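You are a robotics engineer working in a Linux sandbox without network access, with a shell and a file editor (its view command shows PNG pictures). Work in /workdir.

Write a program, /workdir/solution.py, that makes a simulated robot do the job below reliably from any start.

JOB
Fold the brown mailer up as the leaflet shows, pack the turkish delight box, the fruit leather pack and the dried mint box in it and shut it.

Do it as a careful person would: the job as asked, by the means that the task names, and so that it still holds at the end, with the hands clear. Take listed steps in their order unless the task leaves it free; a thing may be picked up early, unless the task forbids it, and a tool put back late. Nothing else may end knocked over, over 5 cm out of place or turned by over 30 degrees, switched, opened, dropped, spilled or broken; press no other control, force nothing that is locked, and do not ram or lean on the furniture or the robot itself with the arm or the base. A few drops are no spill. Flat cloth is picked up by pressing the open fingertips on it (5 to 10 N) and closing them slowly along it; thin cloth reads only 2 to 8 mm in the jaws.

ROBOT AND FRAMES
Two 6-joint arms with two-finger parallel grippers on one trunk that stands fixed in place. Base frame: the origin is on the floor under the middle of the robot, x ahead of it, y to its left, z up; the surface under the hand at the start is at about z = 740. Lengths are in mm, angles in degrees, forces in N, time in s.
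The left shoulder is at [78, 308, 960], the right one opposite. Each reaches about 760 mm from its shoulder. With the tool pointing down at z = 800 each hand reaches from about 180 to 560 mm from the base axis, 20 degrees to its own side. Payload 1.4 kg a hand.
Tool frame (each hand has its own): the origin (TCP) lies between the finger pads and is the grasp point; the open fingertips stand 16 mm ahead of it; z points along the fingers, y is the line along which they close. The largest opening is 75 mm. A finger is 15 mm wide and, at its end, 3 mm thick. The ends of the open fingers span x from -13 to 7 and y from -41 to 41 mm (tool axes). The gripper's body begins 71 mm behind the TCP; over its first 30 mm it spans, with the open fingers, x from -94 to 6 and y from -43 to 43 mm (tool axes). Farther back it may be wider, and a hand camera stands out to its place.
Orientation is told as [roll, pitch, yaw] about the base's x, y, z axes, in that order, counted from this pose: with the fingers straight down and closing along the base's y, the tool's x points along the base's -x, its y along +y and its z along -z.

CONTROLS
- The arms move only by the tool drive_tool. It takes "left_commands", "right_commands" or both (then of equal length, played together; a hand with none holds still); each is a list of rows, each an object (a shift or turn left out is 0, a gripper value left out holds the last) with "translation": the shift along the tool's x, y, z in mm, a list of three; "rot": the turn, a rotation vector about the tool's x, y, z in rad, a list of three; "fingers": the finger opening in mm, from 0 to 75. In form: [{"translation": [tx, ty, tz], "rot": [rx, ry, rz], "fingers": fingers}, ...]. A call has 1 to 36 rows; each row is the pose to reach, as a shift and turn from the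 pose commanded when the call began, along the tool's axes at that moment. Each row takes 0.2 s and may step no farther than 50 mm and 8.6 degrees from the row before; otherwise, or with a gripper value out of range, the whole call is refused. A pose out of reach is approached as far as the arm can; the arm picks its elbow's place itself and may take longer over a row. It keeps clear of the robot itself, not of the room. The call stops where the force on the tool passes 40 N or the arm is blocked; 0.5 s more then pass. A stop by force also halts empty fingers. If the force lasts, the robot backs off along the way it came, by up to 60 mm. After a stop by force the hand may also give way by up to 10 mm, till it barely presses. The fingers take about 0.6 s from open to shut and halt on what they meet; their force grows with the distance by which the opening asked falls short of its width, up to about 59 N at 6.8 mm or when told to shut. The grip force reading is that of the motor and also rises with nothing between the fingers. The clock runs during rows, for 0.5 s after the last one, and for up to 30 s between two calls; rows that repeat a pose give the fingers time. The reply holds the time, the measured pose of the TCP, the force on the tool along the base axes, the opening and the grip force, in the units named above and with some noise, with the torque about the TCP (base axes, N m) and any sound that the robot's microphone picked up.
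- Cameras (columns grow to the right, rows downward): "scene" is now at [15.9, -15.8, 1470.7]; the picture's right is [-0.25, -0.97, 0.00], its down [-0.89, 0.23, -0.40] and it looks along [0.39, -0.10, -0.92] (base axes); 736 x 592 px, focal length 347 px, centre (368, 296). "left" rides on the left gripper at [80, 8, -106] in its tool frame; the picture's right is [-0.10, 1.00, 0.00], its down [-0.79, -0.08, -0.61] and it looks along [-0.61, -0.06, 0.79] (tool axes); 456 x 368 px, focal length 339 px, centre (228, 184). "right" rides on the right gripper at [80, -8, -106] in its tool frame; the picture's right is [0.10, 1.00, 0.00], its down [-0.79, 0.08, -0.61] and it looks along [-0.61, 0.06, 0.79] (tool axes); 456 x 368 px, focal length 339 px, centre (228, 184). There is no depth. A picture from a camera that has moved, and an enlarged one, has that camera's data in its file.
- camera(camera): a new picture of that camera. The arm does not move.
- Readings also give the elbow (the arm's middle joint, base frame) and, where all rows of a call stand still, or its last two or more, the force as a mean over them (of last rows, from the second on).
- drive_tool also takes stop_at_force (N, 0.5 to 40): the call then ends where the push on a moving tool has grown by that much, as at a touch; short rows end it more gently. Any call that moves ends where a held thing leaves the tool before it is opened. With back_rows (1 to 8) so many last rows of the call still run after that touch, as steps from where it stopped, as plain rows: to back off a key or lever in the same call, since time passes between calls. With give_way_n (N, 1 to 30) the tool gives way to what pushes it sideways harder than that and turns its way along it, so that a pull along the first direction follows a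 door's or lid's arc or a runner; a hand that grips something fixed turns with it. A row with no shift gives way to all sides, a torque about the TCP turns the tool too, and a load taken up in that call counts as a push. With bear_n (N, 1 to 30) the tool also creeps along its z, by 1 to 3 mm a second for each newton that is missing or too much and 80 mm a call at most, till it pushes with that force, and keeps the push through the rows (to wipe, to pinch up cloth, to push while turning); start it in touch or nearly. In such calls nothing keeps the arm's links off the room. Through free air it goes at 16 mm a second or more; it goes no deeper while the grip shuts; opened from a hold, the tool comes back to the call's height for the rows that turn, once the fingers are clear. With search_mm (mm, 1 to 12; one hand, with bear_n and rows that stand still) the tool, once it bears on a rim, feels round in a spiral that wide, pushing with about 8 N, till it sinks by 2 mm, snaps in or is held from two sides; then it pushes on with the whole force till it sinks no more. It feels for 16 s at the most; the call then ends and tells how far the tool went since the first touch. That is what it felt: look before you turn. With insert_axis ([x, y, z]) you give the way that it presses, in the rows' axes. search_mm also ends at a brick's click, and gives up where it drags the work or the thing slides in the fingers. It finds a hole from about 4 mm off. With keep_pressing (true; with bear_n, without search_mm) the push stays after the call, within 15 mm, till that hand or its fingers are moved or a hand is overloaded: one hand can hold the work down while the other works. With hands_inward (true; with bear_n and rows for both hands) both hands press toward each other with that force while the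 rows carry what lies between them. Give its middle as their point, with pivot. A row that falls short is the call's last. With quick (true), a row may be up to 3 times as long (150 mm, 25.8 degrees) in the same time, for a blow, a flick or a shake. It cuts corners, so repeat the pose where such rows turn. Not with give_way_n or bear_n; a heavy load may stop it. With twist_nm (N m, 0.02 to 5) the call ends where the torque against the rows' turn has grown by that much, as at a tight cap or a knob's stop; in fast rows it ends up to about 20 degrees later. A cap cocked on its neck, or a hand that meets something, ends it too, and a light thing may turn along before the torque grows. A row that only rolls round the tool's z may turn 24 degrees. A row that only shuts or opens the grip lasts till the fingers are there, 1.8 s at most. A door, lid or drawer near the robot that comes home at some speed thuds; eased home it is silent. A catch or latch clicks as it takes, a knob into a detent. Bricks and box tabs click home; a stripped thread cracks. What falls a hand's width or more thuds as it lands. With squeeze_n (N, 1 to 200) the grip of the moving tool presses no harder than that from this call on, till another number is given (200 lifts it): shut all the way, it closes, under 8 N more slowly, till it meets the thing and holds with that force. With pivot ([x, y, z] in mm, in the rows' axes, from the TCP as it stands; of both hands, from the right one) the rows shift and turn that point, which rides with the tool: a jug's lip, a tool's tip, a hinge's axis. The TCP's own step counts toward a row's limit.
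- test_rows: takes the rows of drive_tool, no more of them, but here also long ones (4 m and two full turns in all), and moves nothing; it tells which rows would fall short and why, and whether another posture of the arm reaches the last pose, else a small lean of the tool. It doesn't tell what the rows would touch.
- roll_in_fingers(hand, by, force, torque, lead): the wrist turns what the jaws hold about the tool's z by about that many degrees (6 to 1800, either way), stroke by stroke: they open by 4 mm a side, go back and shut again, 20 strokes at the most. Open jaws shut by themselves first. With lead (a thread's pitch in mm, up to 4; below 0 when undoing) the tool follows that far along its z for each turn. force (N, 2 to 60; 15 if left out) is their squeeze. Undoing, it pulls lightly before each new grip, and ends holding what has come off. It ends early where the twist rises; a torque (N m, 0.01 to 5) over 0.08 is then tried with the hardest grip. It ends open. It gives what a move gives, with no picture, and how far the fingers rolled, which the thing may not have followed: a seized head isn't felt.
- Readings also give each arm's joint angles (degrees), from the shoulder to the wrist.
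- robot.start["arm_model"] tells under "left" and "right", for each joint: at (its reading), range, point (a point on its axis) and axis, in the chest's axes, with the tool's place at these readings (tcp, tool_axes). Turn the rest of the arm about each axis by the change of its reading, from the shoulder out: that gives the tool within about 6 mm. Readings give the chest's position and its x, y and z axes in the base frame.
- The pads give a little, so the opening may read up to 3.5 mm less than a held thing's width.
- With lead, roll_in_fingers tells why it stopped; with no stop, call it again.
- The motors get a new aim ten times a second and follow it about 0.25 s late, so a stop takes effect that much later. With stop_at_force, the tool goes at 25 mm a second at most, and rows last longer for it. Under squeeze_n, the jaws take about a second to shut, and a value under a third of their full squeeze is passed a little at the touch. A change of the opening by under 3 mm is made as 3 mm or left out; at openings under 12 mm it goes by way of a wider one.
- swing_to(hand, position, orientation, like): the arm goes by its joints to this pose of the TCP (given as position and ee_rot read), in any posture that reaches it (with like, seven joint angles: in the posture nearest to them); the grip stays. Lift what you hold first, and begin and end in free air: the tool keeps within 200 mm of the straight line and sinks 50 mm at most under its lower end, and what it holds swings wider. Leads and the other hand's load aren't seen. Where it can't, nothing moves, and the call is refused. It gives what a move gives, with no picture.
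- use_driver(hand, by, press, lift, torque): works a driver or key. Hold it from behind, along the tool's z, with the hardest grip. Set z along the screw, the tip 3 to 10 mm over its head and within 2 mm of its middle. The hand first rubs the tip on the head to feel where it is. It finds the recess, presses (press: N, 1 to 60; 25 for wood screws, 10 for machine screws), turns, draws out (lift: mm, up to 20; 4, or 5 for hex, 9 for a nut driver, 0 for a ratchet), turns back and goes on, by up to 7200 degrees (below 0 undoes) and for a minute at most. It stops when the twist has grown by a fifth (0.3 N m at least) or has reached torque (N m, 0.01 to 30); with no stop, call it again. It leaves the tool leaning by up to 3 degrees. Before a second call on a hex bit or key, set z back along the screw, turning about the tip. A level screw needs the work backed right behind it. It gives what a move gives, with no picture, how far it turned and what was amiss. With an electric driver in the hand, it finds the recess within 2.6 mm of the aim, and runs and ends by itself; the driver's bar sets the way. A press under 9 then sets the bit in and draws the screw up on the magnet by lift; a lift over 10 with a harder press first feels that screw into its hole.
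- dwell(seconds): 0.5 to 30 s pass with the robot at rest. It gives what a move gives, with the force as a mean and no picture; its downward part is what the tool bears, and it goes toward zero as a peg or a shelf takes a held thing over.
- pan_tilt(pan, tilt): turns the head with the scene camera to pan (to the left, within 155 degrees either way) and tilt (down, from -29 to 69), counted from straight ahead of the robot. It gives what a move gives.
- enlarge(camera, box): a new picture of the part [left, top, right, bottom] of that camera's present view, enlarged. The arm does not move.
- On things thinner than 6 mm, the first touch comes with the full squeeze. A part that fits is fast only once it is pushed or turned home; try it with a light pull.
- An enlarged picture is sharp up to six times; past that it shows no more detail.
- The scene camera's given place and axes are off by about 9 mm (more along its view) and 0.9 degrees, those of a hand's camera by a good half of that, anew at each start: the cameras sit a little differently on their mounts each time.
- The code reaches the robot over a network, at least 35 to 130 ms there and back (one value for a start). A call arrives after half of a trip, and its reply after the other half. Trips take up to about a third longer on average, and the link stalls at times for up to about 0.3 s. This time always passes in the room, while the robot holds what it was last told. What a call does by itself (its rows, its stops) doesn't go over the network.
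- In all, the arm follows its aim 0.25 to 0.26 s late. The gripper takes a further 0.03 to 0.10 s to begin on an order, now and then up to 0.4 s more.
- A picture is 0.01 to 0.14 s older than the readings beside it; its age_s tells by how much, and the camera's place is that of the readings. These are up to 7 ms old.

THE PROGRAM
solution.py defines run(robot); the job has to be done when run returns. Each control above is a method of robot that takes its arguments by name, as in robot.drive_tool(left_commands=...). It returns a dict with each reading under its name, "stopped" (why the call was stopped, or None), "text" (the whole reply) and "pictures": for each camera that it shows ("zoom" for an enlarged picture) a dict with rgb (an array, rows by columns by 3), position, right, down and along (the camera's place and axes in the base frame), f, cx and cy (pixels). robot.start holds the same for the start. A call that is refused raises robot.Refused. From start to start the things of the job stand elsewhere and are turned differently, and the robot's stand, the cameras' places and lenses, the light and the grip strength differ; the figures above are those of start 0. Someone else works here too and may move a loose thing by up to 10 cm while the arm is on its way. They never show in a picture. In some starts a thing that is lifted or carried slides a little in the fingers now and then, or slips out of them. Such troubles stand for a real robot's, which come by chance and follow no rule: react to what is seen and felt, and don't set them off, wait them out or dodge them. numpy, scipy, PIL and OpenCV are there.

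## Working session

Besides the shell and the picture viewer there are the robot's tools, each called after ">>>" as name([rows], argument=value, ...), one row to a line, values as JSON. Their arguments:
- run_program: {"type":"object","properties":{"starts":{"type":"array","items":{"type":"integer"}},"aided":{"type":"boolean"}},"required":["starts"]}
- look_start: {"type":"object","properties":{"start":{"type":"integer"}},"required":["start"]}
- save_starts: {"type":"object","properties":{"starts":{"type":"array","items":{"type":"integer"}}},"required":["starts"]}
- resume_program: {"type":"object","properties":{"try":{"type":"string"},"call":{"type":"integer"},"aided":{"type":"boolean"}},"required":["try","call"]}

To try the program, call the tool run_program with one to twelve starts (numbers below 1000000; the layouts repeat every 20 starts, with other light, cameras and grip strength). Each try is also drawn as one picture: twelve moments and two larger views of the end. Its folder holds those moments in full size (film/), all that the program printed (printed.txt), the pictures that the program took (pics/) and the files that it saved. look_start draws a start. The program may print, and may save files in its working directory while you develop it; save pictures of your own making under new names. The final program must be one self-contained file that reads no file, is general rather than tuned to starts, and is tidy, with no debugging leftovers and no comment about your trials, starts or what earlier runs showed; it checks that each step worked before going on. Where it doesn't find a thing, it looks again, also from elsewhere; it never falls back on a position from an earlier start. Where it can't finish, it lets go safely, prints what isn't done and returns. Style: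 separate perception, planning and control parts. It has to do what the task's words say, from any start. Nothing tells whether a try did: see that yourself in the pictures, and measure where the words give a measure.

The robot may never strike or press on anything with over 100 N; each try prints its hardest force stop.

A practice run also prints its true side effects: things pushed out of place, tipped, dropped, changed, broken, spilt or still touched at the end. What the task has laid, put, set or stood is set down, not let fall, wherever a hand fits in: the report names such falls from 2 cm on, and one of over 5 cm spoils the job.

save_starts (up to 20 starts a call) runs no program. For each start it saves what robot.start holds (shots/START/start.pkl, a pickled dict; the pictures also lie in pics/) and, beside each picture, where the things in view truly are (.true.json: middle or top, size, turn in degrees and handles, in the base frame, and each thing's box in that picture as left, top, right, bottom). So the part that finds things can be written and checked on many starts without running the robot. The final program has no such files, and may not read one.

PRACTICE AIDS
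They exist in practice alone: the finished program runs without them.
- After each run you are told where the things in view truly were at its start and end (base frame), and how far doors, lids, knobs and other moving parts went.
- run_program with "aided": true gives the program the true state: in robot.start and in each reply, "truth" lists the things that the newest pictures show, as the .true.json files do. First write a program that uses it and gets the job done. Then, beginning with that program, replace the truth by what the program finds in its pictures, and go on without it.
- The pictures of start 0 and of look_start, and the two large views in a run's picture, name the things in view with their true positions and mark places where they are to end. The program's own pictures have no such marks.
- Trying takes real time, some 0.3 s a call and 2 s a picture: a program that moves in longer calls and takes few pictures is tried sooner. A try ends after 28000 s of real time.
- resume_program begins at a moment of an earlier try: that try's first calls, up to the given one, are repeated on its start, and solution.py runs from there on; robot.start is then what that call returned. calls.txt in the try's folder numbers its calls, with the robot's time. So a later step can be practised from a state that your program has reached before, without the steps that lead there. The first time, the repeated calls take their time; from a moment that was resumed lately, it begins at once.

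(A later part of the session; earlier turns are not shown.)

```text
truly, at the start (base frame, mm): brown mailer middle [322.0, -262.0, 741.0], turned -67.0 degrees; turkish delight box middle [467.0, 237.0, 751.0], turned 82.0 degrees; brown mailer inside top [326.0, -260.0, 743.0], turned -67.0 degrees; fruit leather pack middle [276.0, 155.0, 749.0], turned 66.0 degrees; dried mint box middle [341.0, 26.0, 749.0], turned -75.0 degrees; brown mailer back wall middle [405.0, -227.0, 741.0], turned to -0.0 degrees (shut 90.0, open 0.0); brown mailer front wall middle [241.0, -296.0, 741.0], turned to 0.0 degrees (shut 90.0, open 0.0); brown mailer left outer wall middle [274.0, -146.0, 741.0], turned to -0.0 degrees (shut 90.0, open 0.0); brown mailer left back ear middle [359.0, -122.0, 741.0], turned to 0.0 degrees (shut 90.0, open 0.0); brown mailer left front ear middle [197.0, -190.0, 741.0], turned to -0.0 degrees (shut 90.0, open 0.0); brown mailer left inner wall middle [246.0, -80.0, 741.0], turned to 0.0 degrees (shut 90.0, open 0.0); brown mailer left wall top middle [260.0, -113.0, 741.0], turned to 0.0 degrees (shut 90.0, open 0.0); brown mailer right outer wall middle [371.0, -378.0, 741.0], turned to -0.0 degrees (shut 90.0, open 0.0); brown mailer right back ear middle [448.0, -334.0, 741.0], turned to 0.0 degrees (shut 90.0, open 0.0); brown mailer right front ear middle [286.0, -402.0, 741.0], turned to -0.0 degrees (shut 90.0, open 0.0); brown mailer lid middle [485.0, -194.0, 741.0], turned to -0.0 degrees (shut 90.0, open 0.0)
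truly, at the end (base frame, mm): brown mailer middle [381.0, -1.0, 741.0], turned -91.0 degrees; dried mint box middle [389.0, 6.0, 792.0], turned 89.0 degrees; brown mailer right wall top middle [380.0, -91.0, 807.0], turned to 82.1 degrees (shut 90.0, open 0.0); brown mailer left wall top middle [383.0, 89.0, 807.0], turned to 78.8 degrees (shut 90.0, open 0.0); brown mailer right outer wall middle [379.0, -94.0, 774.0], turned to 89.6 degrees (shut 90.0, open 0.0); brown mailer left outer wall middle [383.0, 92.0, 774.0], turned to 89.7 degrees (shut 90.0, open 0.0); brown mailer right inner wall middle [380.0, -87.0, 775.0], turned to 97.2 degrees (shut 90.0, open 0.0); brown mailer left inner wall middle [383.0, 85.0, 776.0], turned to 100.4 degrees (shut 90.0, open 0.0); brown mailer right lid wing middle [381.0, -79.0, 780.0], turned to 99.7 degrees (shut 90.0, open 0.0); brown mailer left lid wing middle [384.0, 77.0, 781.0], turned to 99.4 degrees (shut 90.0, open 0.0); brown mailer lid middle [382.0, -1.0, 804.0], turned to 91.3 degrees (shut 90.0, open 0.0); brown mailer front wall middle [324.0, 0.0, 774.0], turned to 89.2 degrees (shut 90.0, open 0.0); brown mailer tuck flap middle [327.0, 0.0, 773.0], turned to 88.3 degrees (shut 90.0, open 0.0); brown mailer back wall middle [437.0, -2.0, 774.0], turned to 91.1 degrees (shut 90.0, open 0.0); mailer leaflet middle [715.0, -238.0, 873.0], turned -108.0 degrees
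truly, parts that move: brown mailer back wall turns from 90 (shut) to 0 (open) degrees: -0 at the start, -12.9 to 91.2 on the way, 91.1 at the end; brown mailer front wall turns from 90 (shut) to 0 (open) degrees: 0 at the start, 0 to 143.8 on the way, 89.2 at the end; brown mailer left outer wall turns from 90 (shut) to 0 (open) degrees: -0 at the start, -5.8 to 90.5 on the way, 89.7 at the end; brown mailer left back ear turns from 90 (shut) to 0 (open) degrees: 0 at the start, 0 to 121.9 on the way, 89.5 at the end; brown mailer left front ear turns from 90 (shut) to 0 (open) degrees: -0 at the start, -15.8 to 139.4 on the way, 89.5 at the end; brown mailer left inner wall turns from 90 (shut) to 0 (open) degrees: 0 at the start, 0 to 122.8 on the way, 100.4 at the end; brown mailer left wall top turns from 90 (shut) to 0 (open) degrees: 0 at the start, 0 to 80.3 on the way, 78.8 at the end; brown mailer right outer wall turns from 90 (shut) to 0 (open) degrees: -0 at the start, -1.2 to 90.4 on the way, 89.6 at the end
REACHED 19 t=1456

start 117: the program ran to its end; ended at 1490 s after 441 calls; force stops 1, the hardest at 42 N; side effects: none; picture: runs/114_start117/film.png
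truly, at the start (base frame, mm): brown mailer middle [463.0, -186.0, 741.0], turned -88.0 degrees; turkish delight box middle [621.0, 185.0, 751.0], turned 163.0 degrees; brown mailer inside top [467.0, -186.0, 743.0], turned -88.0 degrees; fruit leather pack middle [557.0, 38.0, 749.0], turned -66.0 degrees; dried mint box middle [380.0, 206.0, 749.0], turned 178.0 degrees; brown mailer front wall middle [375.0, -190.0, 741.0], turned to 0.0 degrees (shut 90.0, open 0.0); brown mailer left front ear middle [371.0, -75.0, 741.0], turned to -0.0 degrees (shut 90.0, open 0.0); brown mailer right front ear middle [380.0, -305.0, 741.0], turned to -0.0 degrees (shut 90.0, open 0.0); brown mailer left outer wall middle [458.0, -60.0, 741.0], turned to -0.0 degrees (shut 90.0, open 0.0); brown mailer right outer wall middle [468.0, -312.0, 741.0], turned to -0.0 degrees (shut 90.0, open 0.0); brown mailer left wall top middle [457.0, -25.0, 741.0], turned to 0.0 degrees (shut 90.0, open 0.0); brown mailer right wall top middle [470.0, -348.0, 741.0], turned to 0.0 degrees (shut 90.0, open 0.0); brown mailer back wall middle [552.0, -183.0, 741.0], turned to -0.0 degrees (shut 90.0, open 0.0); brown mailer left inner wall middle [455.0, 11.0, 741.0], turned to 0.0 degrees (shut 90.0, open 0.0); brown mailer right inner wall middle [471.0, -383.0, 741.0], turned to 0.0 degrees (shut 90.0, open 0.0); brown mailer left back ear middle [546.0, -68.0, 741.0], turned to 0.0 degrees (shut 90.0, open 0.0)
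truly, at the end (base frame, mm): brown mailer middle [400.0, -2.0, 772.0], turned -64.0 degrees; turkish delight box middle [621.0, 185.0, 751.0], turned 163.0 degrees; fruit leather pack middle [495.0, 382.0, 749.0], turned -87.0 degrees; dried mint box middle [405.0, 383.0, 749.0], turned 93.0 degrees; brown mailer left inner wall middle [313.0, 174.0, 773.0], turned to 0.0 degrees (shut 90.0, open 0.0); brown mailer left wall top middle [329.0, 143.0, 773.0], turned to -0.1 degrees (shut 90.0, open 0.0); brown mailer right front ear middle [431.0, -92.0, 819.0], turned to 81.2 degrees (shut 90.0, open 0.0); brown mailer left front ear middle [347.0, 78.0, 820.0], turned to 77.1 degrees (shut 90.0, open 0.0); brown mailer right wall top middle [486.0, -112.0, 816.0], turned to 12.9 degrees (shut 90.0, open 0.0); brown mailer right inner wall middle [486.0, -85.0, 835.0], turned to 80.9 degrees (shut 90.0, open 0.0); brown mailer left outer wall middle [344.0, 111.0, 773.0], turned to 0.2 degrees (shut 90.0, open 0.0); brown mailer right outer wall middle [463.0, -99.0, 793.0], turned to 50.3 degrees (shut 90.0, open 0.0)
truly, parts that move: brown mailer front wall turns from 90 (shut) to 0 (open) degrees: 0 at the start, 0 to 144.8 on the way, 83.5 at the end; brown mailer left front ear turns from 90 (shut) to 0 (open) degrees: -0 at the start, -18.6 to 137.9 on the way, 77.1 at the end; brown mailer right front ear turns from 90 (shut) to 0 (open) degrees: -0 at the start, -18.6 to 137.9 on the way, 81.2 at the end; brown mailer left outer wall turns from 90 (shut) to 0 (open) degrees: -0 at the start, -0.1 to 1.1 on the way, 0.2 at the end; brown mailer right outer wall turns from 90 (shut) to 0 (open) degrees: -0 at the start, -2.6 to 90.5 on the way, 50.3 at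 the end; brown mailer left wall top turns from 90 (shut) to 0 (open) degrees: 0 at the start, -0.1 to 0 on the way, -0.1 at the end; brown mailer right wall top turns from 90 (shut) to 0 (open) degrees: 0 at the start, -18.2 to 76.4 on the way, 12.9 at the end; brown mailer back wall turns from 90 (shut) to 0 (open) degrees: -0 at the start, -7.7 to 85.4 on the way, 39.3 at the end
Could not fold the front wall: stopped in row 8 (left hand): the arm was blocked; the commanded pose is now the measured one.
Could not lock the right side: the tabs of the right side have not clicked home.
Could not lock the right side: the mailer is not seen clearly.
Could not lock the right side: the mailer is not seen clearly.
Could not lock the right side: the mailer is not seen clearly.

start 119: the program ran to its end; ended at 1697 s after 669 calls; force stops 3, the hardest at 43 N; side effects: none; picture: runs/114_start119/film.png
truly, at the start (base frame, mm): brown mailer middle [280.0, -77.0, 741.0], turned -86.0 degrees; turkish delight box middle [512.0, 194.0, 751.0], turned 132.0 degrees; brown mailer inside top [284.0, -76.0, 743.0], turned -86.0 degrees; fruit leather pack middle [415.0, 312.0, 749.0], turned -57.0 degrees; dried mint box middle [253.0, 246.0, 749.0], turned 36.0 degrees; brown mailer front wall middle [191.0, -82.0, 741.0], turned to 0.0 degrees (shut 90.0, open 0.0); brown mailer left outer wall middle [272.0, 49.0, 741.0], turned to -0.0 degrees (shut 90.0, open 0.0); brown mailer back wall middle [369.0, -71.0, 741.0], turned to -0.0 degrees (shut 90.0, open 0.0); brown mailer left front ear middle [185.0, 32.0, 741.0], turned to -0.0 degrees (shut 90.0, open 0.0); brown mailer left inner wall middle [267.0, 120.0, 741.0], turned to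 0.0 degrees (shut 90.0, open 0.0); brown mailer left back ear middle [360.0, 44.0, 741.0], turned to 0.0 degrees (shut 90.0, open 0.0); brown mailer left wall top middle [269.0, 85.0, 741.0], turned to 0.0 degrees (shut 90.0, open 0.0); brown mailer right outer wall middle [288.0, -202.0, 741.0], turned to -0.0 degrees (shut 90.0, open 0.0); brown mailer right front ear middle [200.0, -197.0, 741.0], turned to -0.0 degrees (shut 90.0, open 0.0); brown mailer right back ear middle [375.0, -185.0, 741.0], turned to 0.0 degrees (shut 90.0, open 0.0); brown mailer lid middle [456.0, -65.0, 741.0], turned to -0.0 degrees (shut 90.0, open 0.0)
truly, at the end (base frame, mm): brown mailer middle [383.0, -10.0, 741.0], turned -93.0 degrees; dried mint box middle [392.0, -3.0, 792.0], turned 87.0 degrees; brown mailer right wall top middle [379.0, -100.0, 807.0], turned to 78.7 degrees (shut 90.0, open 0.0); brown mailer left wall top middle [388.0, 80.0, 807.0], turned to 81.1 degrees (shut 90.0, open 0.0); brown mailer right outer wall middle [379.0, -104.0, 774.0], turned to 89.7 degrees (shut 90.0, open 0.0); brown mailer right inner wall middle [379.0, -96.0, 776.0], turned to 100.5 degrees (shut 90.0, open 0.0); brown mailer left outer wall middle [388.0, 83.0, 774.0], turned to 89.6 degrees (shut 90.0, open 0.0); brown mailer right lid wing middle [381.0, -88.0, 780.0], turned to 99.6 degrees (shut 90.0, open 0.0); brown mailer left inner wall middle [388.0, 76.0, 776.0], turned to 98.2 degrees (shut 90.0, open 0.0); brown mailer left lid wing middle [389.0, 68.0, 780.0], turned to 99.3 degrees (shut 90.0, open 0.0); brown mailer lid middle [384.0, -10.0, 804.0], turned to 91.3 degrees (shut 90.0, open 0.0); brown mailer front wall middle [327.0, -7.0, 774.0], turned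 to 89.3 degrees (shut 90.0, open 0.0); brown mailer tuck flap middle [330.0, -7.0, 773.0], turned to 88.3 degrees (shut 90.0, open 0.0); brown mailer back wall middle [439.0, -13.0, 774.0], turned to 91.1 degrees (shut 90.0, open 0.0)
truly, parts that move: brown mailer front wall turns from 90 (shut) to 0 (open) degrees: 0 at the start, 0 to 143 on the way, 89.3 at the end; brown mailer left outer wall turns from 90 (shut) to 0 (open) degrees: -0 at the start, -6.5 to 90.5 on the way, 89.6 at the end; brown mailer back wall turns from 90 (shut) to 0 (open) degrees: -0 at the start, -13.7 to 91.2 on the way, 91.1 at the end; brown mailer left front ear turns from 90 (shut) to 0 (open) degrees: -0 at the start, -13.7 to 138.6 on the way, 89.5 at the end; brown mailer left inner wall turns from 90 (shut) to 0 (open) degrees: 0 at the start, 0 to 122.8 on the way, 98.2 at the end; brown mailer left back ear turns from 90 (shut) to 0 (open) degrees: 0 at the start, 0 to 142.4 on the way, 89.5 at the end; brown mailer left wall top turns from 90 (shut) to 0 (open) degrees: 0 at the start, -0.6 to 82.2 on the way, 81.1 at the end; brown mailer right outer wall turns from 90 (shut) to 0 (open) degrees: -0 at the start, -0 to 90.4 on the way, 89.7 at the end
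Could not fold the right back ear: stopped in row 4 (left hand): the force on the tool passed its limit at 40 N (the readings are from after the stop); the commanded pose is now the measured one.
Could not pack the fruit leather pack: the fruit leather pack has slipped out of the fingers.
REACHED 19 t=1697

start 103: the program ran to its end; ended at 1903 s after 793 calls; force stops 0; side effects: none; picture: runs/114_start103/film.png
truly, at the start (base frame, mm): brown mailer middle [266.0, -143.0, 741.0], turned -72.0 degrees; turkish delight box middle [329.0, 318.0, 751.0], turned -157.0 degrees; brown mailer inside top [270.0, -142.0, 743.0], turned -72.0 degrees; fruit leather pack middle [278.0, 197.0, 749.0], turned 72.0 degrees; dried mint box middle [401.0, 159.0, 749.0], turned 147.0 degrees; brown mailer back wall middle [351.0, -116.0, 741.0], turned to -0.0 degrees (shut 90.0, open 0.0); brown mailer left back ear middle [314.0, -7.0, 741.0], turned to 0.0 degrees (shut 90.0, open 0.0); brown mailer lid middle [434.0, -89.0, 741.0], turned to -0.0 degrees (shut 90.0, open 0.0); brown mailer left outer wall middle [228.0, -23.0, 741.0], turned to -0.0 degrees (shut 90.0, open 0.0); brown mailer left lid wing middle [402.0, 12.0, 741.0], turned to 0.0 degrees (shut 90.0, open 0.0); brown mailer right back ear middle [385.0, -226.0, 741.0], turned to 0.0 degrees (shut 90.0, open 0.0); brown mailer left wall top middle [217.0, 11.0, 741.0], turned to 0.0 degrees (shut 90.0, open 0.0); brown mailer front wall middle [182.0, -170.0, 741.0], turned to 0.0 degrees (shut 90.0, open 0.0); brown mailer right outer wall middle [305.0, -263.0, 741.0], turned to -0.0 degrees (shut 90.0, open 0.0); brown mailer right lid wing middle [467.0, -190.0, 741.0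], turned to 0.0 degrees (shut 90.0, open 0.0); brown mailer left inner wall middle [206.0, 44.0, 741.0], turned to 0.0 degrees (shut 90.0, open 0.0)
truly, at the end (base frame, mm): brown mailer middle [379.0, -6.0, 741.0], turned -90.0 degrees; dried mint box middle [384.0, -1.0, 792.0], turned 90.0 degrees; brown mailer right wall top middle [379.0, -96.0, 807.0], turned to 80.6 degrees (shut 90.0, open 0.0); brown mailer left wall top middle [379.0, 85.0, 807.0], turned to 83.8 degrees (shut 90.0, open 0.0); brown mailer right outer wall middle [379.0, -99.0, 774.0], turned to 89.6 degrees (shut 90.0, open 0.0); brown mailer right inner wall middle [379.0, -92.0, 776.0], turned to 98.7 degrees (shut 90.0, open 0.0); brown mailer left outer wall middle [379.0, 88.0, 774.0], turned to 89.6 degrees (shut 90.0, open 0.0); brown mailer right lid wing middle [380.0, -84.0, 780.0], turned to 99.6 degrees (shut 90.0, open 0.0); brown mailer left inner wall middle [379.0, 81.0, 775.0], turned to 95.5 degrees (shut 90.0, open 0.0); brown mailer left lid wing middle [380.0, 72.0, 781.0], turned to 99.5 degrees (shut 90.0, open 0.0); brown mailer lid middle [379.0, -6.0, 804.0], turned to 91.5 degrees (shut 90.0, open 0.0); brown mailer front wall middle [322.0, -6.0, 774.0], turned to 89.3 degrees (shut 90.0, open 0.0); brown mailer tuck flap middle [325.0, -6.0, 773.0], turned to 88.1 degrees (shut 90.0, open 0.0); brown mailer back wall middle [435.0, -6.0, 774.0], turned to 90.9 degrees (shut 90.0, open 0.0); mailer leaflet middle [762.0, -261.0, 873.0], turned -51.0 degrees
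truly, parts that move: brown mailer back wall turns from 90 (shut) to 0 (open) degrees: -0 at the start, -6 to 91.2 on the way, 90.9 at the end; brown mailer left back ear turns from 90 (shut) to 0 (open) degrees: 0 at the start, 0 to 157.1 on the way, 89.5 at the end; brown mailer lid turns from 90 (shut) to 0 (open) degrees: -0 at the start, -25.6 to 91.5 on the way, 91.5 at the end; brown mailer left outer wall turns from 90 (shut) to 0 (open) degrees: -0 at the start, -12.6 to 90.5 on the way, 89.6 at the end; brown mailer left lid wing turns from 90 (shut) to 0 (open) degrees: 0 at the start, -1.5 to 172 on the way, 99.5 at the end; brown mailer right back ear turns from 90 (shut) to 0 (open) degrees: 0 at the start, 0 to 123.3 on the way, 89.5 at the end; brown mailer left wall top turns from 90 (shut) to 0 (open) degrees: 0 at the start, -12 to 85.1 on the way, 83.8 at the end; brown mailer front wall turns from 90 (shut) to 0 (open) degrees: 0 at the start, 0 to 142.6 on the way, 89.3 at the end
Could not lock the right side: left hand out of reach, approached as far as the arm can: row 1 (row 1: the arm would meet the robot's body; short by 22.0 mm and 3.0 degrees).
The left hand is held up: left hand out of reach, approached as far as the arm can: row 1 (row 1: the arm would meet the robot's body; short by 29.0 mm and 1.0 degrees).
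The left hand is held up: left hand out of reach, approached as far as the arm can: row 1 (row 1: the arm would meet the robot's body; short by 25.0 mm and 0.0 degrees).
The left hand is held up: left hand out of reach, approached as far as the arm can: row 1 (row 1: the arm would meet the robot's body; short by 27.0 mm and 0.0 degrees).
Could not lock the right side: the mailer is not seen clearly.
The left hand is held up: left hand out of reach, approached as far as the arm can: row 1 (row 1: the arm would meet the robot's body; short by 27.0 mm and 0.0 degrees).
The left hand is held up: left hand out of reach, approached as far as the arm can: row 1 (row 1: the arm would meet the robot's body; short by 25.0 mm and 0.0 degrees).
Could not lock the right side: left hand out of reach, approached as far as the arm can: row 2 (row 2: the arm would meet the robot's body; short by 22.0 mm and 4.0 degrees).
The left hand is held up: left hand out of reach, approached as far as the arm can: row 1 (row 1: the arm would meet the robot's body; short by 25.0 mm and 1.0 degrees).
The left hand is held up: left hand out of reach, approached as far as the arm can: row 1 (row 1: the arm would meet the robot's body; short by 8.0 mm and 2.0 degrees).
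The left hand is held up: left hand out of reach, approached as far as the arm can: row 1 (row 1: the arm would meet the robot's body; short by 8.0 mm and 1.0 degrees).
REACHED 19 t=1903

start 104: the program ran to its end; ended at 1647 s after 638 calls; force stops 0; side effects: none; picture: runs/114_start104/film.png
truly, at the start (base frame, mm): brown mailer middle [312.0, -175.0, 741.0], turned -127.0 degrees; turkish delight box middle [341.0, 176.0, 751.0], turned -136.0 degrees; brown mailer inside top [315.0, -178.0, 743.0], turned -127.0 degrees; fruit leather pack middle [511.0, 46.0, 749.0], turned -30.0 degrees; dried mint box middle [500.0, 186.0, 749.0], turned -21.0 degrees; brown mailer front wall middle [241.0, -122.0, 741.0], turned to 0.0 degrees (shut 90.0, open 0.0); brown mailer back wall middle [383.0, -230.0, 741.0], turned to -0.0 degrees (shut 90.0, open 0.0); brown mailer right outer wall middle [235.0, -276.0, 741.0], turned to -0.0 degrees (shut 90.0, open 0.0); brown mailer right front ear middle [172.0, -214.0, 741.0], turned to -0.0 degrees (shut 90.0, open 0.0); brown mailer left outer wall middle [388.0, -75.0, 741.0], turned to -0.0 degrees (shut 90.0, open 0.0); brown mailer left front ear middle [312.0, -31.0, 741.0], turned to -0.0 degrees (shut 90.0, open 0.0); brown mailer right back ear middle [312.0, -320.0, 741.0], turned to 0.0 degrees (shut 90.0, open 0.0); brown mailer right wall top middle [214.0, -304.0, 741.0], turned to 0.0 degrees (shut 90.0, open 0.0); brown mailer left back ear middle [451.0, -137.0, 741.0], turned to 0.0 degrees (shut 90.0, open 0.0); brown mailer left wall top middle [410.0, -47.0, 741.0], turned to 0.0 degrees (shut 90.0, open 0.0); brown mailer right inner wall middle [192.0, -332.0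, 741.0], turned to 0.0 degrees (shut 90.0, open 0.0)
truly, at the end (base frame, mm): brown mailer middle [387.0, -5.0, 741.0], turned -90.0 degrees; dried mint box middle [394.0, 9.0, 792.0], turned -90.0 degrees; brown mailer right wall top middle [387.0, -96.0, 807.0], turned to 80.5 degrees (shut 90.0, open 0.0); brown mailer left wall top middle [387.0, 85.0, 807.0], turned to 78.6 degrees (shut 90.0, open 0.0); brown mailer right outer wall middle [387.0, -99.0, 774.0], turned to 89.6 degrees (shut 90.0, open 0.0); brown mailer right inner wall middle [387.0, -92.0, 776.0], turned to 98.8 degrees (shut 90.0, open 0.0); brown mailer left outer wall middle [387.0, 88.0, 774.0], turned to 89.7 degrees (shut 90.0, open 0.0); brown mailer right lid wing middle [388.0, -83.0, 780.0], turned to 99.6 degrees (shut 90.0, open 0.0); brown mailer left inner wall middle [387.0, 81.0, 776.0], turned to 100.6 degrees (shut 90.0, open 0.0); brown mailer left lid wing middle [388.0, 73.0, 781.0], turned to 99.5 degrees (shut 90.0, open 0.0); brown mailer lid middle [387.0, -5.0, 804.0], turned to 91.4 degrees (shut 90.0, open 0.0); brown mailer front wall middle [330.0, -5.0, 774.0], turned to 89.4 degrees (shut 90.0, open 0.0); brown mailer tuck flap middle [333.0, -5.0, 773.0], turned to 88.2 degrees (shut 90.0, open 0.0); brown mailer back wall middle [443.0, -5.0, 774.0], turned to 91.0 degrees (shut 90.0, open 0.0); mailer leaflet middle [794.0, -124.0, 873.0], turned -80.0 degrees
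truly, parts that move: brown mailer front wall turns from 90 (shut) to 0 (open) degrees: 0 at the start, 0 to 143.7 on the way, 89.4 at the end; brown mailer back wall turns from 90 (shut) to 0 (open) degrees: -0 at the start, -11.2 to 91.2 on the way, 91 at the end; brown mailer right outer wall turns from 90 (shut) to 0 (open) degrees: -0 at the start, -0 to 90.5 on the way, 89.6 at the end; brown mailer right front ear turns from 90 (shut) to 0 (open) degrees: -0 at the start, -15.2 to 138 on the way, 89.5 at the end; brown mailer left outer wall turns from 90 (shut) to 0 (open) degrees: -0 at the start, -7.5 to 90.5 on the way, 89.7 at the end; brown mailer left front ear turns from 90 (shut) to 0 (open) degrees: -0 at the start, -15.2 to 158.7 on the way, 89.5 at the end; brown mailer right back ear turns from 90 (shut) to 0 (open) degrees: 0 at the start, 0 to 123.1 on the way, 89.5 at the end; brown mailer right wall top turns from 90 (shut) to 0 (open) degrees: 0 at the start, -0.1 to 82.1 on the way, 80.5 at the end
REACHED 19 t=1646

start 108: the program ran to its end; ended at 1652 s after 663 calls; force stops 2, the hardest at 43 N; side effects: none; picture: runs/114_start108/film.png
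truly, at the start (base frame, mm): brown mailer middle [380.0, -184.0, 741.0], turned -114.0 degrees; turkish delight box middle [562.0, 139.0, 751.0], turned 39.0 degrees; brown mailer inside top [384.0, -185.0, 743.0], turned -114.0 degrees; fruit leather pack middle [535.0, -18.0, 749.0], turned -111.0 degrees; dried mint box middle [447.0, 153.0, 749.0], turned 124.0 degrees; brown mailer right outer wall middle [330.0, -299.0, 741.0], turned to -0.0 degrees (shut 90.0, open 0.0); brown mailer right back ear middle [414.0, -324.0, 741.0], turned to 0.0 degrees (shut 90.0, open 0.0); brown mailer back wall middle [462.0, -219.0, 741.0], turned to 0.0 degrees (shut 90.0, open 0.0); brown mailer right wall top middle [315.0, -332.0, 741.0], turned to 0.0 degrees (shut 90.0, open 0.0); brown mailer right front ear middle [254.0, -254.0, 741.0], turned to -0.0 degrees (shut 90.0, open 0.0); brown mailer front wall middle [299.0, -148.0, 741.0], turned to -0.0 degrees (shut 90.0, open 0.0); brown mailer right inner wall middle [301.0, -364.0, 741.0], turned to 0.0 degrees (shut 90.0, open 0.0); brown mailer right lid wing middle [499.0, -352.0, 741.0], turned to 0.0 degrees (shut 90.0, open 0.0); brown mailer lid middle [542.0, -255.0, 741.0], turned to -0.0 degrees (shut 90.0, open 0.0); brown mailer left outer wall middle [431.0, -68.0, 741.0], turned to -0.0 degrees (shut 90.0, open 0.0); brown mailer left back ear middle [507.0, -114.0, 741.0], turned to 0.0 degrees (shut 90.0, open 0.0)
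truly, at the end (base frame, mm): brown mailer middle [384.0, -6.0, 741.0], turned -92.0 degrees; dried mint box middle [391.0, -1.0, 792.0], turned -91.0 degrees; brown mailer left wall top middle [386.0, 84.0, 807.0], turned to 88.2 degrees (shut 90.0, open 0.0); brown mailer right wall top middle [381.0, -96.0, 807.0], turned to 78.2 degrees (shut 90.0, open 0.0); brown mailer left outer wall middle [386.0, 88.0, 774.0], turned to 89.6 degrees (shut 90.0, open 0.0); brown mailer right outer wall middle [381.0, -99.0, 774.0], turned to 89.7 degrees (shut 90.0, open 0.0); brown mailer left inner wall middle [386.0, 80.0, 775.0], turned to 91.2 degrees (shut 90.0, open 0.0); brown mailer left lid wing middle [387.0, 72.0, 780.0], turned to 99.4 degrees (shut 90.0, open 0.0); brown mailer right inner wall middle [381.0, -92.0, 776.0], turned to 101.1 degrees (shut 90.0, open 0.0); brown mailer right lid wing middle [383.0, -84.0, 780.0], turned to 99.7 degrees (shut 90.0, open 0.0); brown mailer lid middle [384.0, -6.0, 804.0], turned to 91.4 degrees (shut 90.0, open 0.0); brown mailer front wall middle [327.0, -4.0, 774.0], turned to 89.3 degrees (shut 90.0, open 0.0); brown mailer tuck flap middle [330.0, -4.0, 773.0], turned to 88.2 degrees (shut 90.0, open 0.0); brown mailer back wall middle [439.0, -7.0, 774.0], turned to 91.0 degrees (shut 90.0, open 0.0)
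truly, parts that move: brown mailer right outer wall turns from 90 (shut) to 0 (open) degrees: -0 at the start, -2 to 90.5 on the way, 89.7 at the end; brown mailer right back ear turns from 90 (shut) to 0 (open) degrees: 0 at the start, 0 to 123.5 on the way, 89.5 at the end; brown mailer back wall turns from 90 (shut) to 0 (open) degrees: 0 at the start, -4.4 to 91.2 on the way, 91 at the end; brown mailer right wall top turns from 90 (shut) to 0 (open) degrees: 0 at the start, 0 to 80.2 on the way, 78.2 at the end; brown mailer right front ear turns from 90 (shut) to 0 (open) degrees: -0 at the start, -16.9 to 139.1 on the way, 89.5 at the end; brown mailer front wall turns from 90 (shut) to 0 (open) degrees: -0 at the start, -0 to 144.3 on the way, 89.3 at the end; brown mailer right inner wall turns from 90 (shut) to 0 (open) degrees: 0 at the start, -0.1 to 127.7 on the way, 101.1 at the end; brown mailer right lid wing turns from 90 (shut) to 0 (open) degrees: 0 at the start, 0 to 172 on the way, 99.7 at the end
Could not put the things aside: stopped in row 8 (left hand): the force on the tool passed its limit at 40 N (the readings are from after the stop); the commanded pose is now the measured one.
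REACHED 19 t=1652

start 109: the program ran to its end; ended at 1554 s after 606 calls; force stops 0; side effects: none; picture: runs/114_start109/film.png
truly, at the start (base frame, mm): brown mailer middle [244.0, -161.0, 741.0], turned -67.0 degrees; turkish delight box middle [410.0, 101.0, 751.0], turned -89.0 degrees; brown mailer inside top [248.0, -160.0, 743.0], turned -67.0 degrees; fruit leather pack middle [296.0, 176.0, 749.0], turned 8.0 degrees; dried mint box middle [499.0, 130.0, 749.0], turned 105.0 degrees; brown mailer left lid wing middle [367.0, 5.0, 741.0], turned to 0.0 degrees (shut 90.0, open 0.0); brown mailer left back ear middle [281.0, -21.0, 741.0], turned to 0.0 degrees (shut 90.0, open 0.0); brown mailer back wall middle [327.0, -127.0, 741.0], turned to -0.0 degrees (shut 90.0, open 0.0); brown mailer left inner wall middle [168.0, 21.0, 741.0], turned to 0.0 degrees (shut 90.0, open 0.0); brown mailer lid middle [407.0, -93.0, 741.0], turned to -0.0 degrees (shut 90.0, open 0.0); brown mailer left wall top middle [182.0, -12.0, 741.0], turned to 0.0 degrees (shut 90.0, open 0.0); brown mailer right back ear middle [369.0, -234.0, 741.0], turned to 0.0 degrees (shut 90.0, open 0.0); brown mailer left outer wall middle [196.0, -45.0, 741.0], turned to -0.0 degrees (shut 90.0, open 0.0); brown mailer right outer wall middle [293.0, -277.0, 741.0], turned to -0.0 degrees (shut 90.0, open 0.0); brown mailer right lid wing middle [448.0, -191.0, 741.0], turned to 0.0 degrees (shut 90.0, open 0.0); brown mailer front wall middle [162.0, -195.0, 741.0], turned to 0.0 degrees (shut 90.0, open 0.0)
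truly, at the end (base frame, mm): dried mint box middle [390.0, 1.0, 792.0], turned -90.0 degrees; brown mailer right wall top middle [383.0, -100.0, 807.0], turned to 84.8 degrees (shut 90.0, open 0.0); brown mailer left wall top middle [383.0, 81.0, 807.0], turned to 89.1 degrees (shut 90.0, open 0.0); brown mailer right outer wall middle [383.0, -103.0, 774.0], turned to 89.6 degrees (shut 90.0, open 0.0); brown mailer left outer wall middle [383.0, 84.0, 774.0], turned to 89.6 degrees (shut 90.0, open 0.0); brown mailer right inner wall middle [383.0, -96.0, 775.0], turned to 94.5 degrees (shut 90.0, open 0.0); brown mailer left inner wall middle [383.0, 77.0, 775.0], turned to 90.3 degrees (shut 90.0, open 0.0); brown mailer right lid wing middle [384.0, -88.0, 780.0], turned to 99.5 degrees (shut 90.0, open 0.0); brown mailer left lid wing middle [384.0, 69.0, 780.0], turned to 99.3 degrees (shut 90.0, open 0.0); brown mailer lid middle [383.0, -10.0, 804.0], turned to 91.4 degrees (shut 90.0, open 0.0); brown mailer front wall middle [326.0, -10.0, 774.0], turned to 89.3 degrees (shut 90.0, open 0.0); brown mailer tuck flap middle [329.0, -10.0, 773.0], turned to 88.1 degrees (shut 90.0, open 0.0); brown mailer back wall middle [439.0, -10.0, 774.0], turned to 91.0 degrees (shut 90.0, open 0.0); mailer leaflet middle [754.0, -146.0, 873.0], turned -92.0 degrees
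truly, parts that move: brown mailer left lid wing turns from 90 (shut) to 0 (open) degrees: 0 at the start, 0 to 172 on the way, 99.3 at the end; brown mailer left back ear turns from 90 (shut) to 0 (open) degrees: 0 at the start, 0 to 121.8 on the way, 89.5 at the end; brown mailer back wall turns from 90 (shut) to 0 (open) degrees: -0 at the start, -3.1 to 91.2 on the way, 91 at the end; brown mailer left inner wall turns from 90 (shut) to 0 (open) degrees: 0 at the start, 0 to 121.9 on the way, 90.3 at the end; brown mailer lid turns from 90 (shut) to 0 (open) degrees: -0 at the start, -21.2 to 91.4 on the way, 91.4 at the end; brown mailer left wall top turns from 90 (shut) to 0 (open) degrees: 0 at the start, -0.5 to 90.6 on the way, 89.1 at the end; brown mailer right back ear turns from 90 (shut) to 0 (open) degrees: 0 at the start, 0 to 123.1 on the way, 89.5 at the end; brown mailer left outer wall turns from 90 (shut) to 0 (open) degrees: -0 at the start, -6.8 to 90.4 on the way, 89.6 at the end
Could not pack the dried mint box: the dried mint box has slipped out of the fingers.
REACHED 19 t=1554
```

```bash
cd /workdir; cat dev/log.sh; echo == 110; cut -c1-170 runs/114_start110/log.txt | head -24; echo == 114; cut -c1-170 runs/114_start114/log.txt | head -12; echo == 117; sed -n '/^4 fold/,/^5 fold/p;/^10 lock/,$p' runs/114_start117/log.txt | cut -c1-190 | head -50
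```

```text
#!/bin/bash
# log.sh run from-step [to-step]
sed -n "/^$2 /,/^$((${3:-99}+1)) /p" runs/$1/log.txt | sed 's/approach:[0-9]*<//; s/<fold_front_wall:[0-9]*//; s/; the commanded pose.*//; s/ [lr][wib][twe]=\(7[89]\|8[0-9]\|9[0-9]\|100\)\b//g' | grep -v 'err \[[^]]*\] *$' | cut -c1-${W:-170}
== 110
0 find the things t=0
  head [-0.2  0.6  0. ] [ 0.   0.  -6.2] frame [  5.8 -11.7   0.9] [ 300.8 -126.7 -143.1]
  places [ 425. -120.  -90.] [372. -70. -90.] [376.   0. -90.] [385.   0. -90.] [690.   24.9  90. ] [560.3 227.3  79. ] [581.6 -45.7 146. ]
1 put the things aside t=13
2 slide the blank within reach t=145
  [80] slide_blank:1662 [ 297.8 -126.7 -142.1] t0 err [ 0.5 -0.8 -0. ] 
  [91] slide_blank:1662 [ 297.7 -122.7 -141.1] t0 err [ 0.2 -0.1 -0.9] 
  [102] slide_blank:1662 [ 297.7 -122.7 -141.1] t0 err [ 0.3 -0.1 -0.9] 
  [113] slide_blank:1662 [ 297.7 -122.7 -141.1] t0 err [ 0.3 -0.1 -0.9] 
  [124] slide_blank:1662 [ 297.7 -122.7 -141.1] t0 err [ 0.1 -0.1 -0.9] 
  [135] slide_blank:1662 [ 297.7 -122.7 -141.1] t0 err [ 0.2 -0.2 -0.9] 
Could not slide the blank within reach: the blank does not follow the fingers.
  [148] slide_blank:1662 [ 297.7 -122.7 -141.1] t0 err [ 0.1 -0.  -0.9] 
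  [159] slide_blank:1662 [ 297.7 -122.7 -141.1] t0 err [ 0.2 -0.1 -0.9] 
  [170] slide_blank:1662 [ 297.7 -122.7 -141.1] t0 err [ 0.2 -0.1 -0.9] 
  [181] slide_blank:1662 [ 297.7 -122.7 -141.1] t0 err [ 0.3 -0.1 -0.9] 
  [192] slide_blank:1662 [ 297.7 -122.7 -141.1] t0 err [ 0.2 -0.1 -0.9] 
  [203] slide_blank:1662 [ 297.7 -122.7 -141.1] t0 err [ 0.3 -0.1 -0.9] 
Could not slide the blank within reach: the blank does not follow the fingers.
  [216] slide_blank:1662 [ 297.7 -122.7 -141.1] t0 err [ 0.1 -0.2 -0.9] 
  [227] slide_blank:1662 [ 297.7 -122.7 -141.1] t0 err [ 0.3 -0.1 -0.9] 
  [238] slide_blank:1662 [ 297.7 -122.7 -141.1] t0 err [ 0.3 -0.1 -0.9] 
  [249] slide_blank:1662 [ 297.7 -122.7 -141.1] t0 err [ 0.3 -0.1 -0.9] 
  [260] slide_blank:1662 [ 297.7 -122.7 -141.1] t0 err [ 0.3 -0.1 -0.9] 
== 114
0 find the things t=0
  head [ 0.1 -0.2  0. ] [ 0.   0.  -1.1] frame [-3.1 -2.8 -0.1] [ 277.9  -54.8 -116.1]
  places [362. 150. -90.] [340.  90. -90.] [364.   0. -90.] [385.   0. -90.] [480.5 286.5  -7. ] [476.3 102.1   2. ] [211.  180.1  62. ]
1 put the things aside t=13
   SHORT 19 take:1531<holding:1580 left  row 16 (row 16: the arm would meet the robot's body; short by 7.0 mm and 1.0 degrees)
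   SHORT 21 take:1531<holding:1580 left  row 1 (row 1: the arm would meet the robot's body; short by 6.0 mm and 1.0 degrees)
   SHORT 23 take:1531<holding:1580 left  row 1 (row 1: the arm would meet the robot's body; short by 6.0 mm and 1.0 degrees)
   SHORT 25 take:1531<holding:1580 left  row 1 (row 1: the arm would meet the robot's body; short by 6.0 mm and 1.0 degrees)
   SHORT 27 take:1531<holding:1580 left  row 1 (row 1: the arm would meet the robot's body; short by 6.0 mm and 1.0 degrees)
   SHORT 29 take:1531<holding:1580 left  row 1 (row 1: the arm would meet the robot's body; short by 6.0 mm and 1.0 degrees)
Could not put the things aside: left hand out of reach, approached as far as the arm can: row 1 (row 1: the arm would meet the robot's body; short by 6.0 mm and 1.0 degre
   SHORT 31 let_go:1394<clear_hands:1405 left  row 1 (row 1: the arm would meet the robot's body; short by 4.0 mm and 1.0 degrees)
== 117
4 fold the front wall t=287
  [145] lever_front_wall:1691<fold_front_wall:1755 [ 438.8 -128.9  -90.2] t0 err [ 0.  0. -0.] 
  [153] lever_front_wall:1691<fold_front_wall:1756 [ 438.8 -128.9  -90.2] t0 err [ 0.3 -0.  -0. ] 
  [162] pin:1477<lift_front_wall:1718 [ 455.8 -127.9  -90.2] t0 err [ 0.3 -0.9  0.1] 
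  [165] pin:1477<lift_front_wall:1718 [ 455.8 -127.9  -90.2] t0 err [ 0.3 -0.8  0.1] 
  [167] lift_front_wall:1719<fold_front_wall:1760 [ 456.8 -129.9  -90.2] t0 err [ 0.1 -0.5  0.2] 
   STOP 174 withdraw:1379<unpin:1485 stopped in row 8 (left hand): the arm was blocked; the commanded pose is now the measured one
Could not fold the front wall: stopped in row 8 (left hand): the arm was blocked; the commanded pose is now the measured one.
  [184]  [ 465.8 -144.9  -86.2] t0 F=42 BAD [ 0.5 -0.6  0.7] F-24
  [186] pin:1477<lift_front_wall:1718 [ 465.8 -144.9  -86.2] t0 F=42 err [ 0.6 -0.8  0.6] 
  [188] lift_front_wall:1719<fold_front_wall:1760 [ 466.8 -147.   -85.2] t0 F=42 err [ 0.1 -0.7 -0.1] 
  [215] fold_front_wall:1769 [347.3  -0.5 -90.2] t0 F=86? lfe=-7 rfe=-7 err [-0.3 -1.7  0.2] F+0 lfe-3 rfe+0
5 fold the left front ear t=532
10 lock the right side t=746
  [292] unhold:1473<raise_back_wall:1825 [355.3   1.4 -89.2] t0 F=86 err [ 0.1 -0.9  0.6] F-0
  [294] pin:1477<raise_back_wall:1826 [355.3   1.4 -89.2] t0 err [ 0.2 -0.9  0.6] 
  [314] lock_side:1882 [351.3   2.4 -87.2] t0 lid=0 tuck=1? row=44? err [ 0.6 -1.8  0.3] lid+1 tuck+0 row+0
   STOP 324 roll_side:1856<lock_side:1884 stopped in row 4 (right hand): the force on the tool passed its limit at 42 N (the readings are from after the
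  [333] lock_side:1882 [357.3   2.4 -85.2] t0 lid=0 tuck=3? row=50? riw=108 err [ 0.8 -1.5  0.4] lid+1 tuck+0 row+0
  [350] lock_side:1882 [364.3   0.4 -82.2] t1 lid=0 tuck=4? row=51? rwt=44 err [ 0.9 -1.  -0. ] lid+0 tuck+0 row+0
  [359] lock_side:1882 [372.3   2.4 -79.2] t0 lid=0 tuck=2? lbe=82 row=46? rwt=3 riw=76 err [-0.1 -1.1  0.8] lid+2 tuck+0 row+0
   STOP 361 roll_side:1850<lock_side:1884 stopped in row 14 (right hand): the held thing left the tool; the commanded pose is now the measured one
  [379] lock_side:1882 [376.3  -5.6 -75.2] t2 lid=0 tuck=1? lbe=77 row=51? err [ 3.5 -0.2  0.4] lid+3 tuck+0 row+0
   STOP 381 roll_side:1850<lock_side:1884 stopped in row 13 (right hand): the held thing left the tool; the commanded pose is now the measured one
Could not lock the right side: the tabs of the right side have not clicked home.
Could not lock the right side: the mailer is not seen clearly.
Could not lock the right side: the mailer is not seen clearly.
Could not lock the right side: the mailer is not seen clearly.
```

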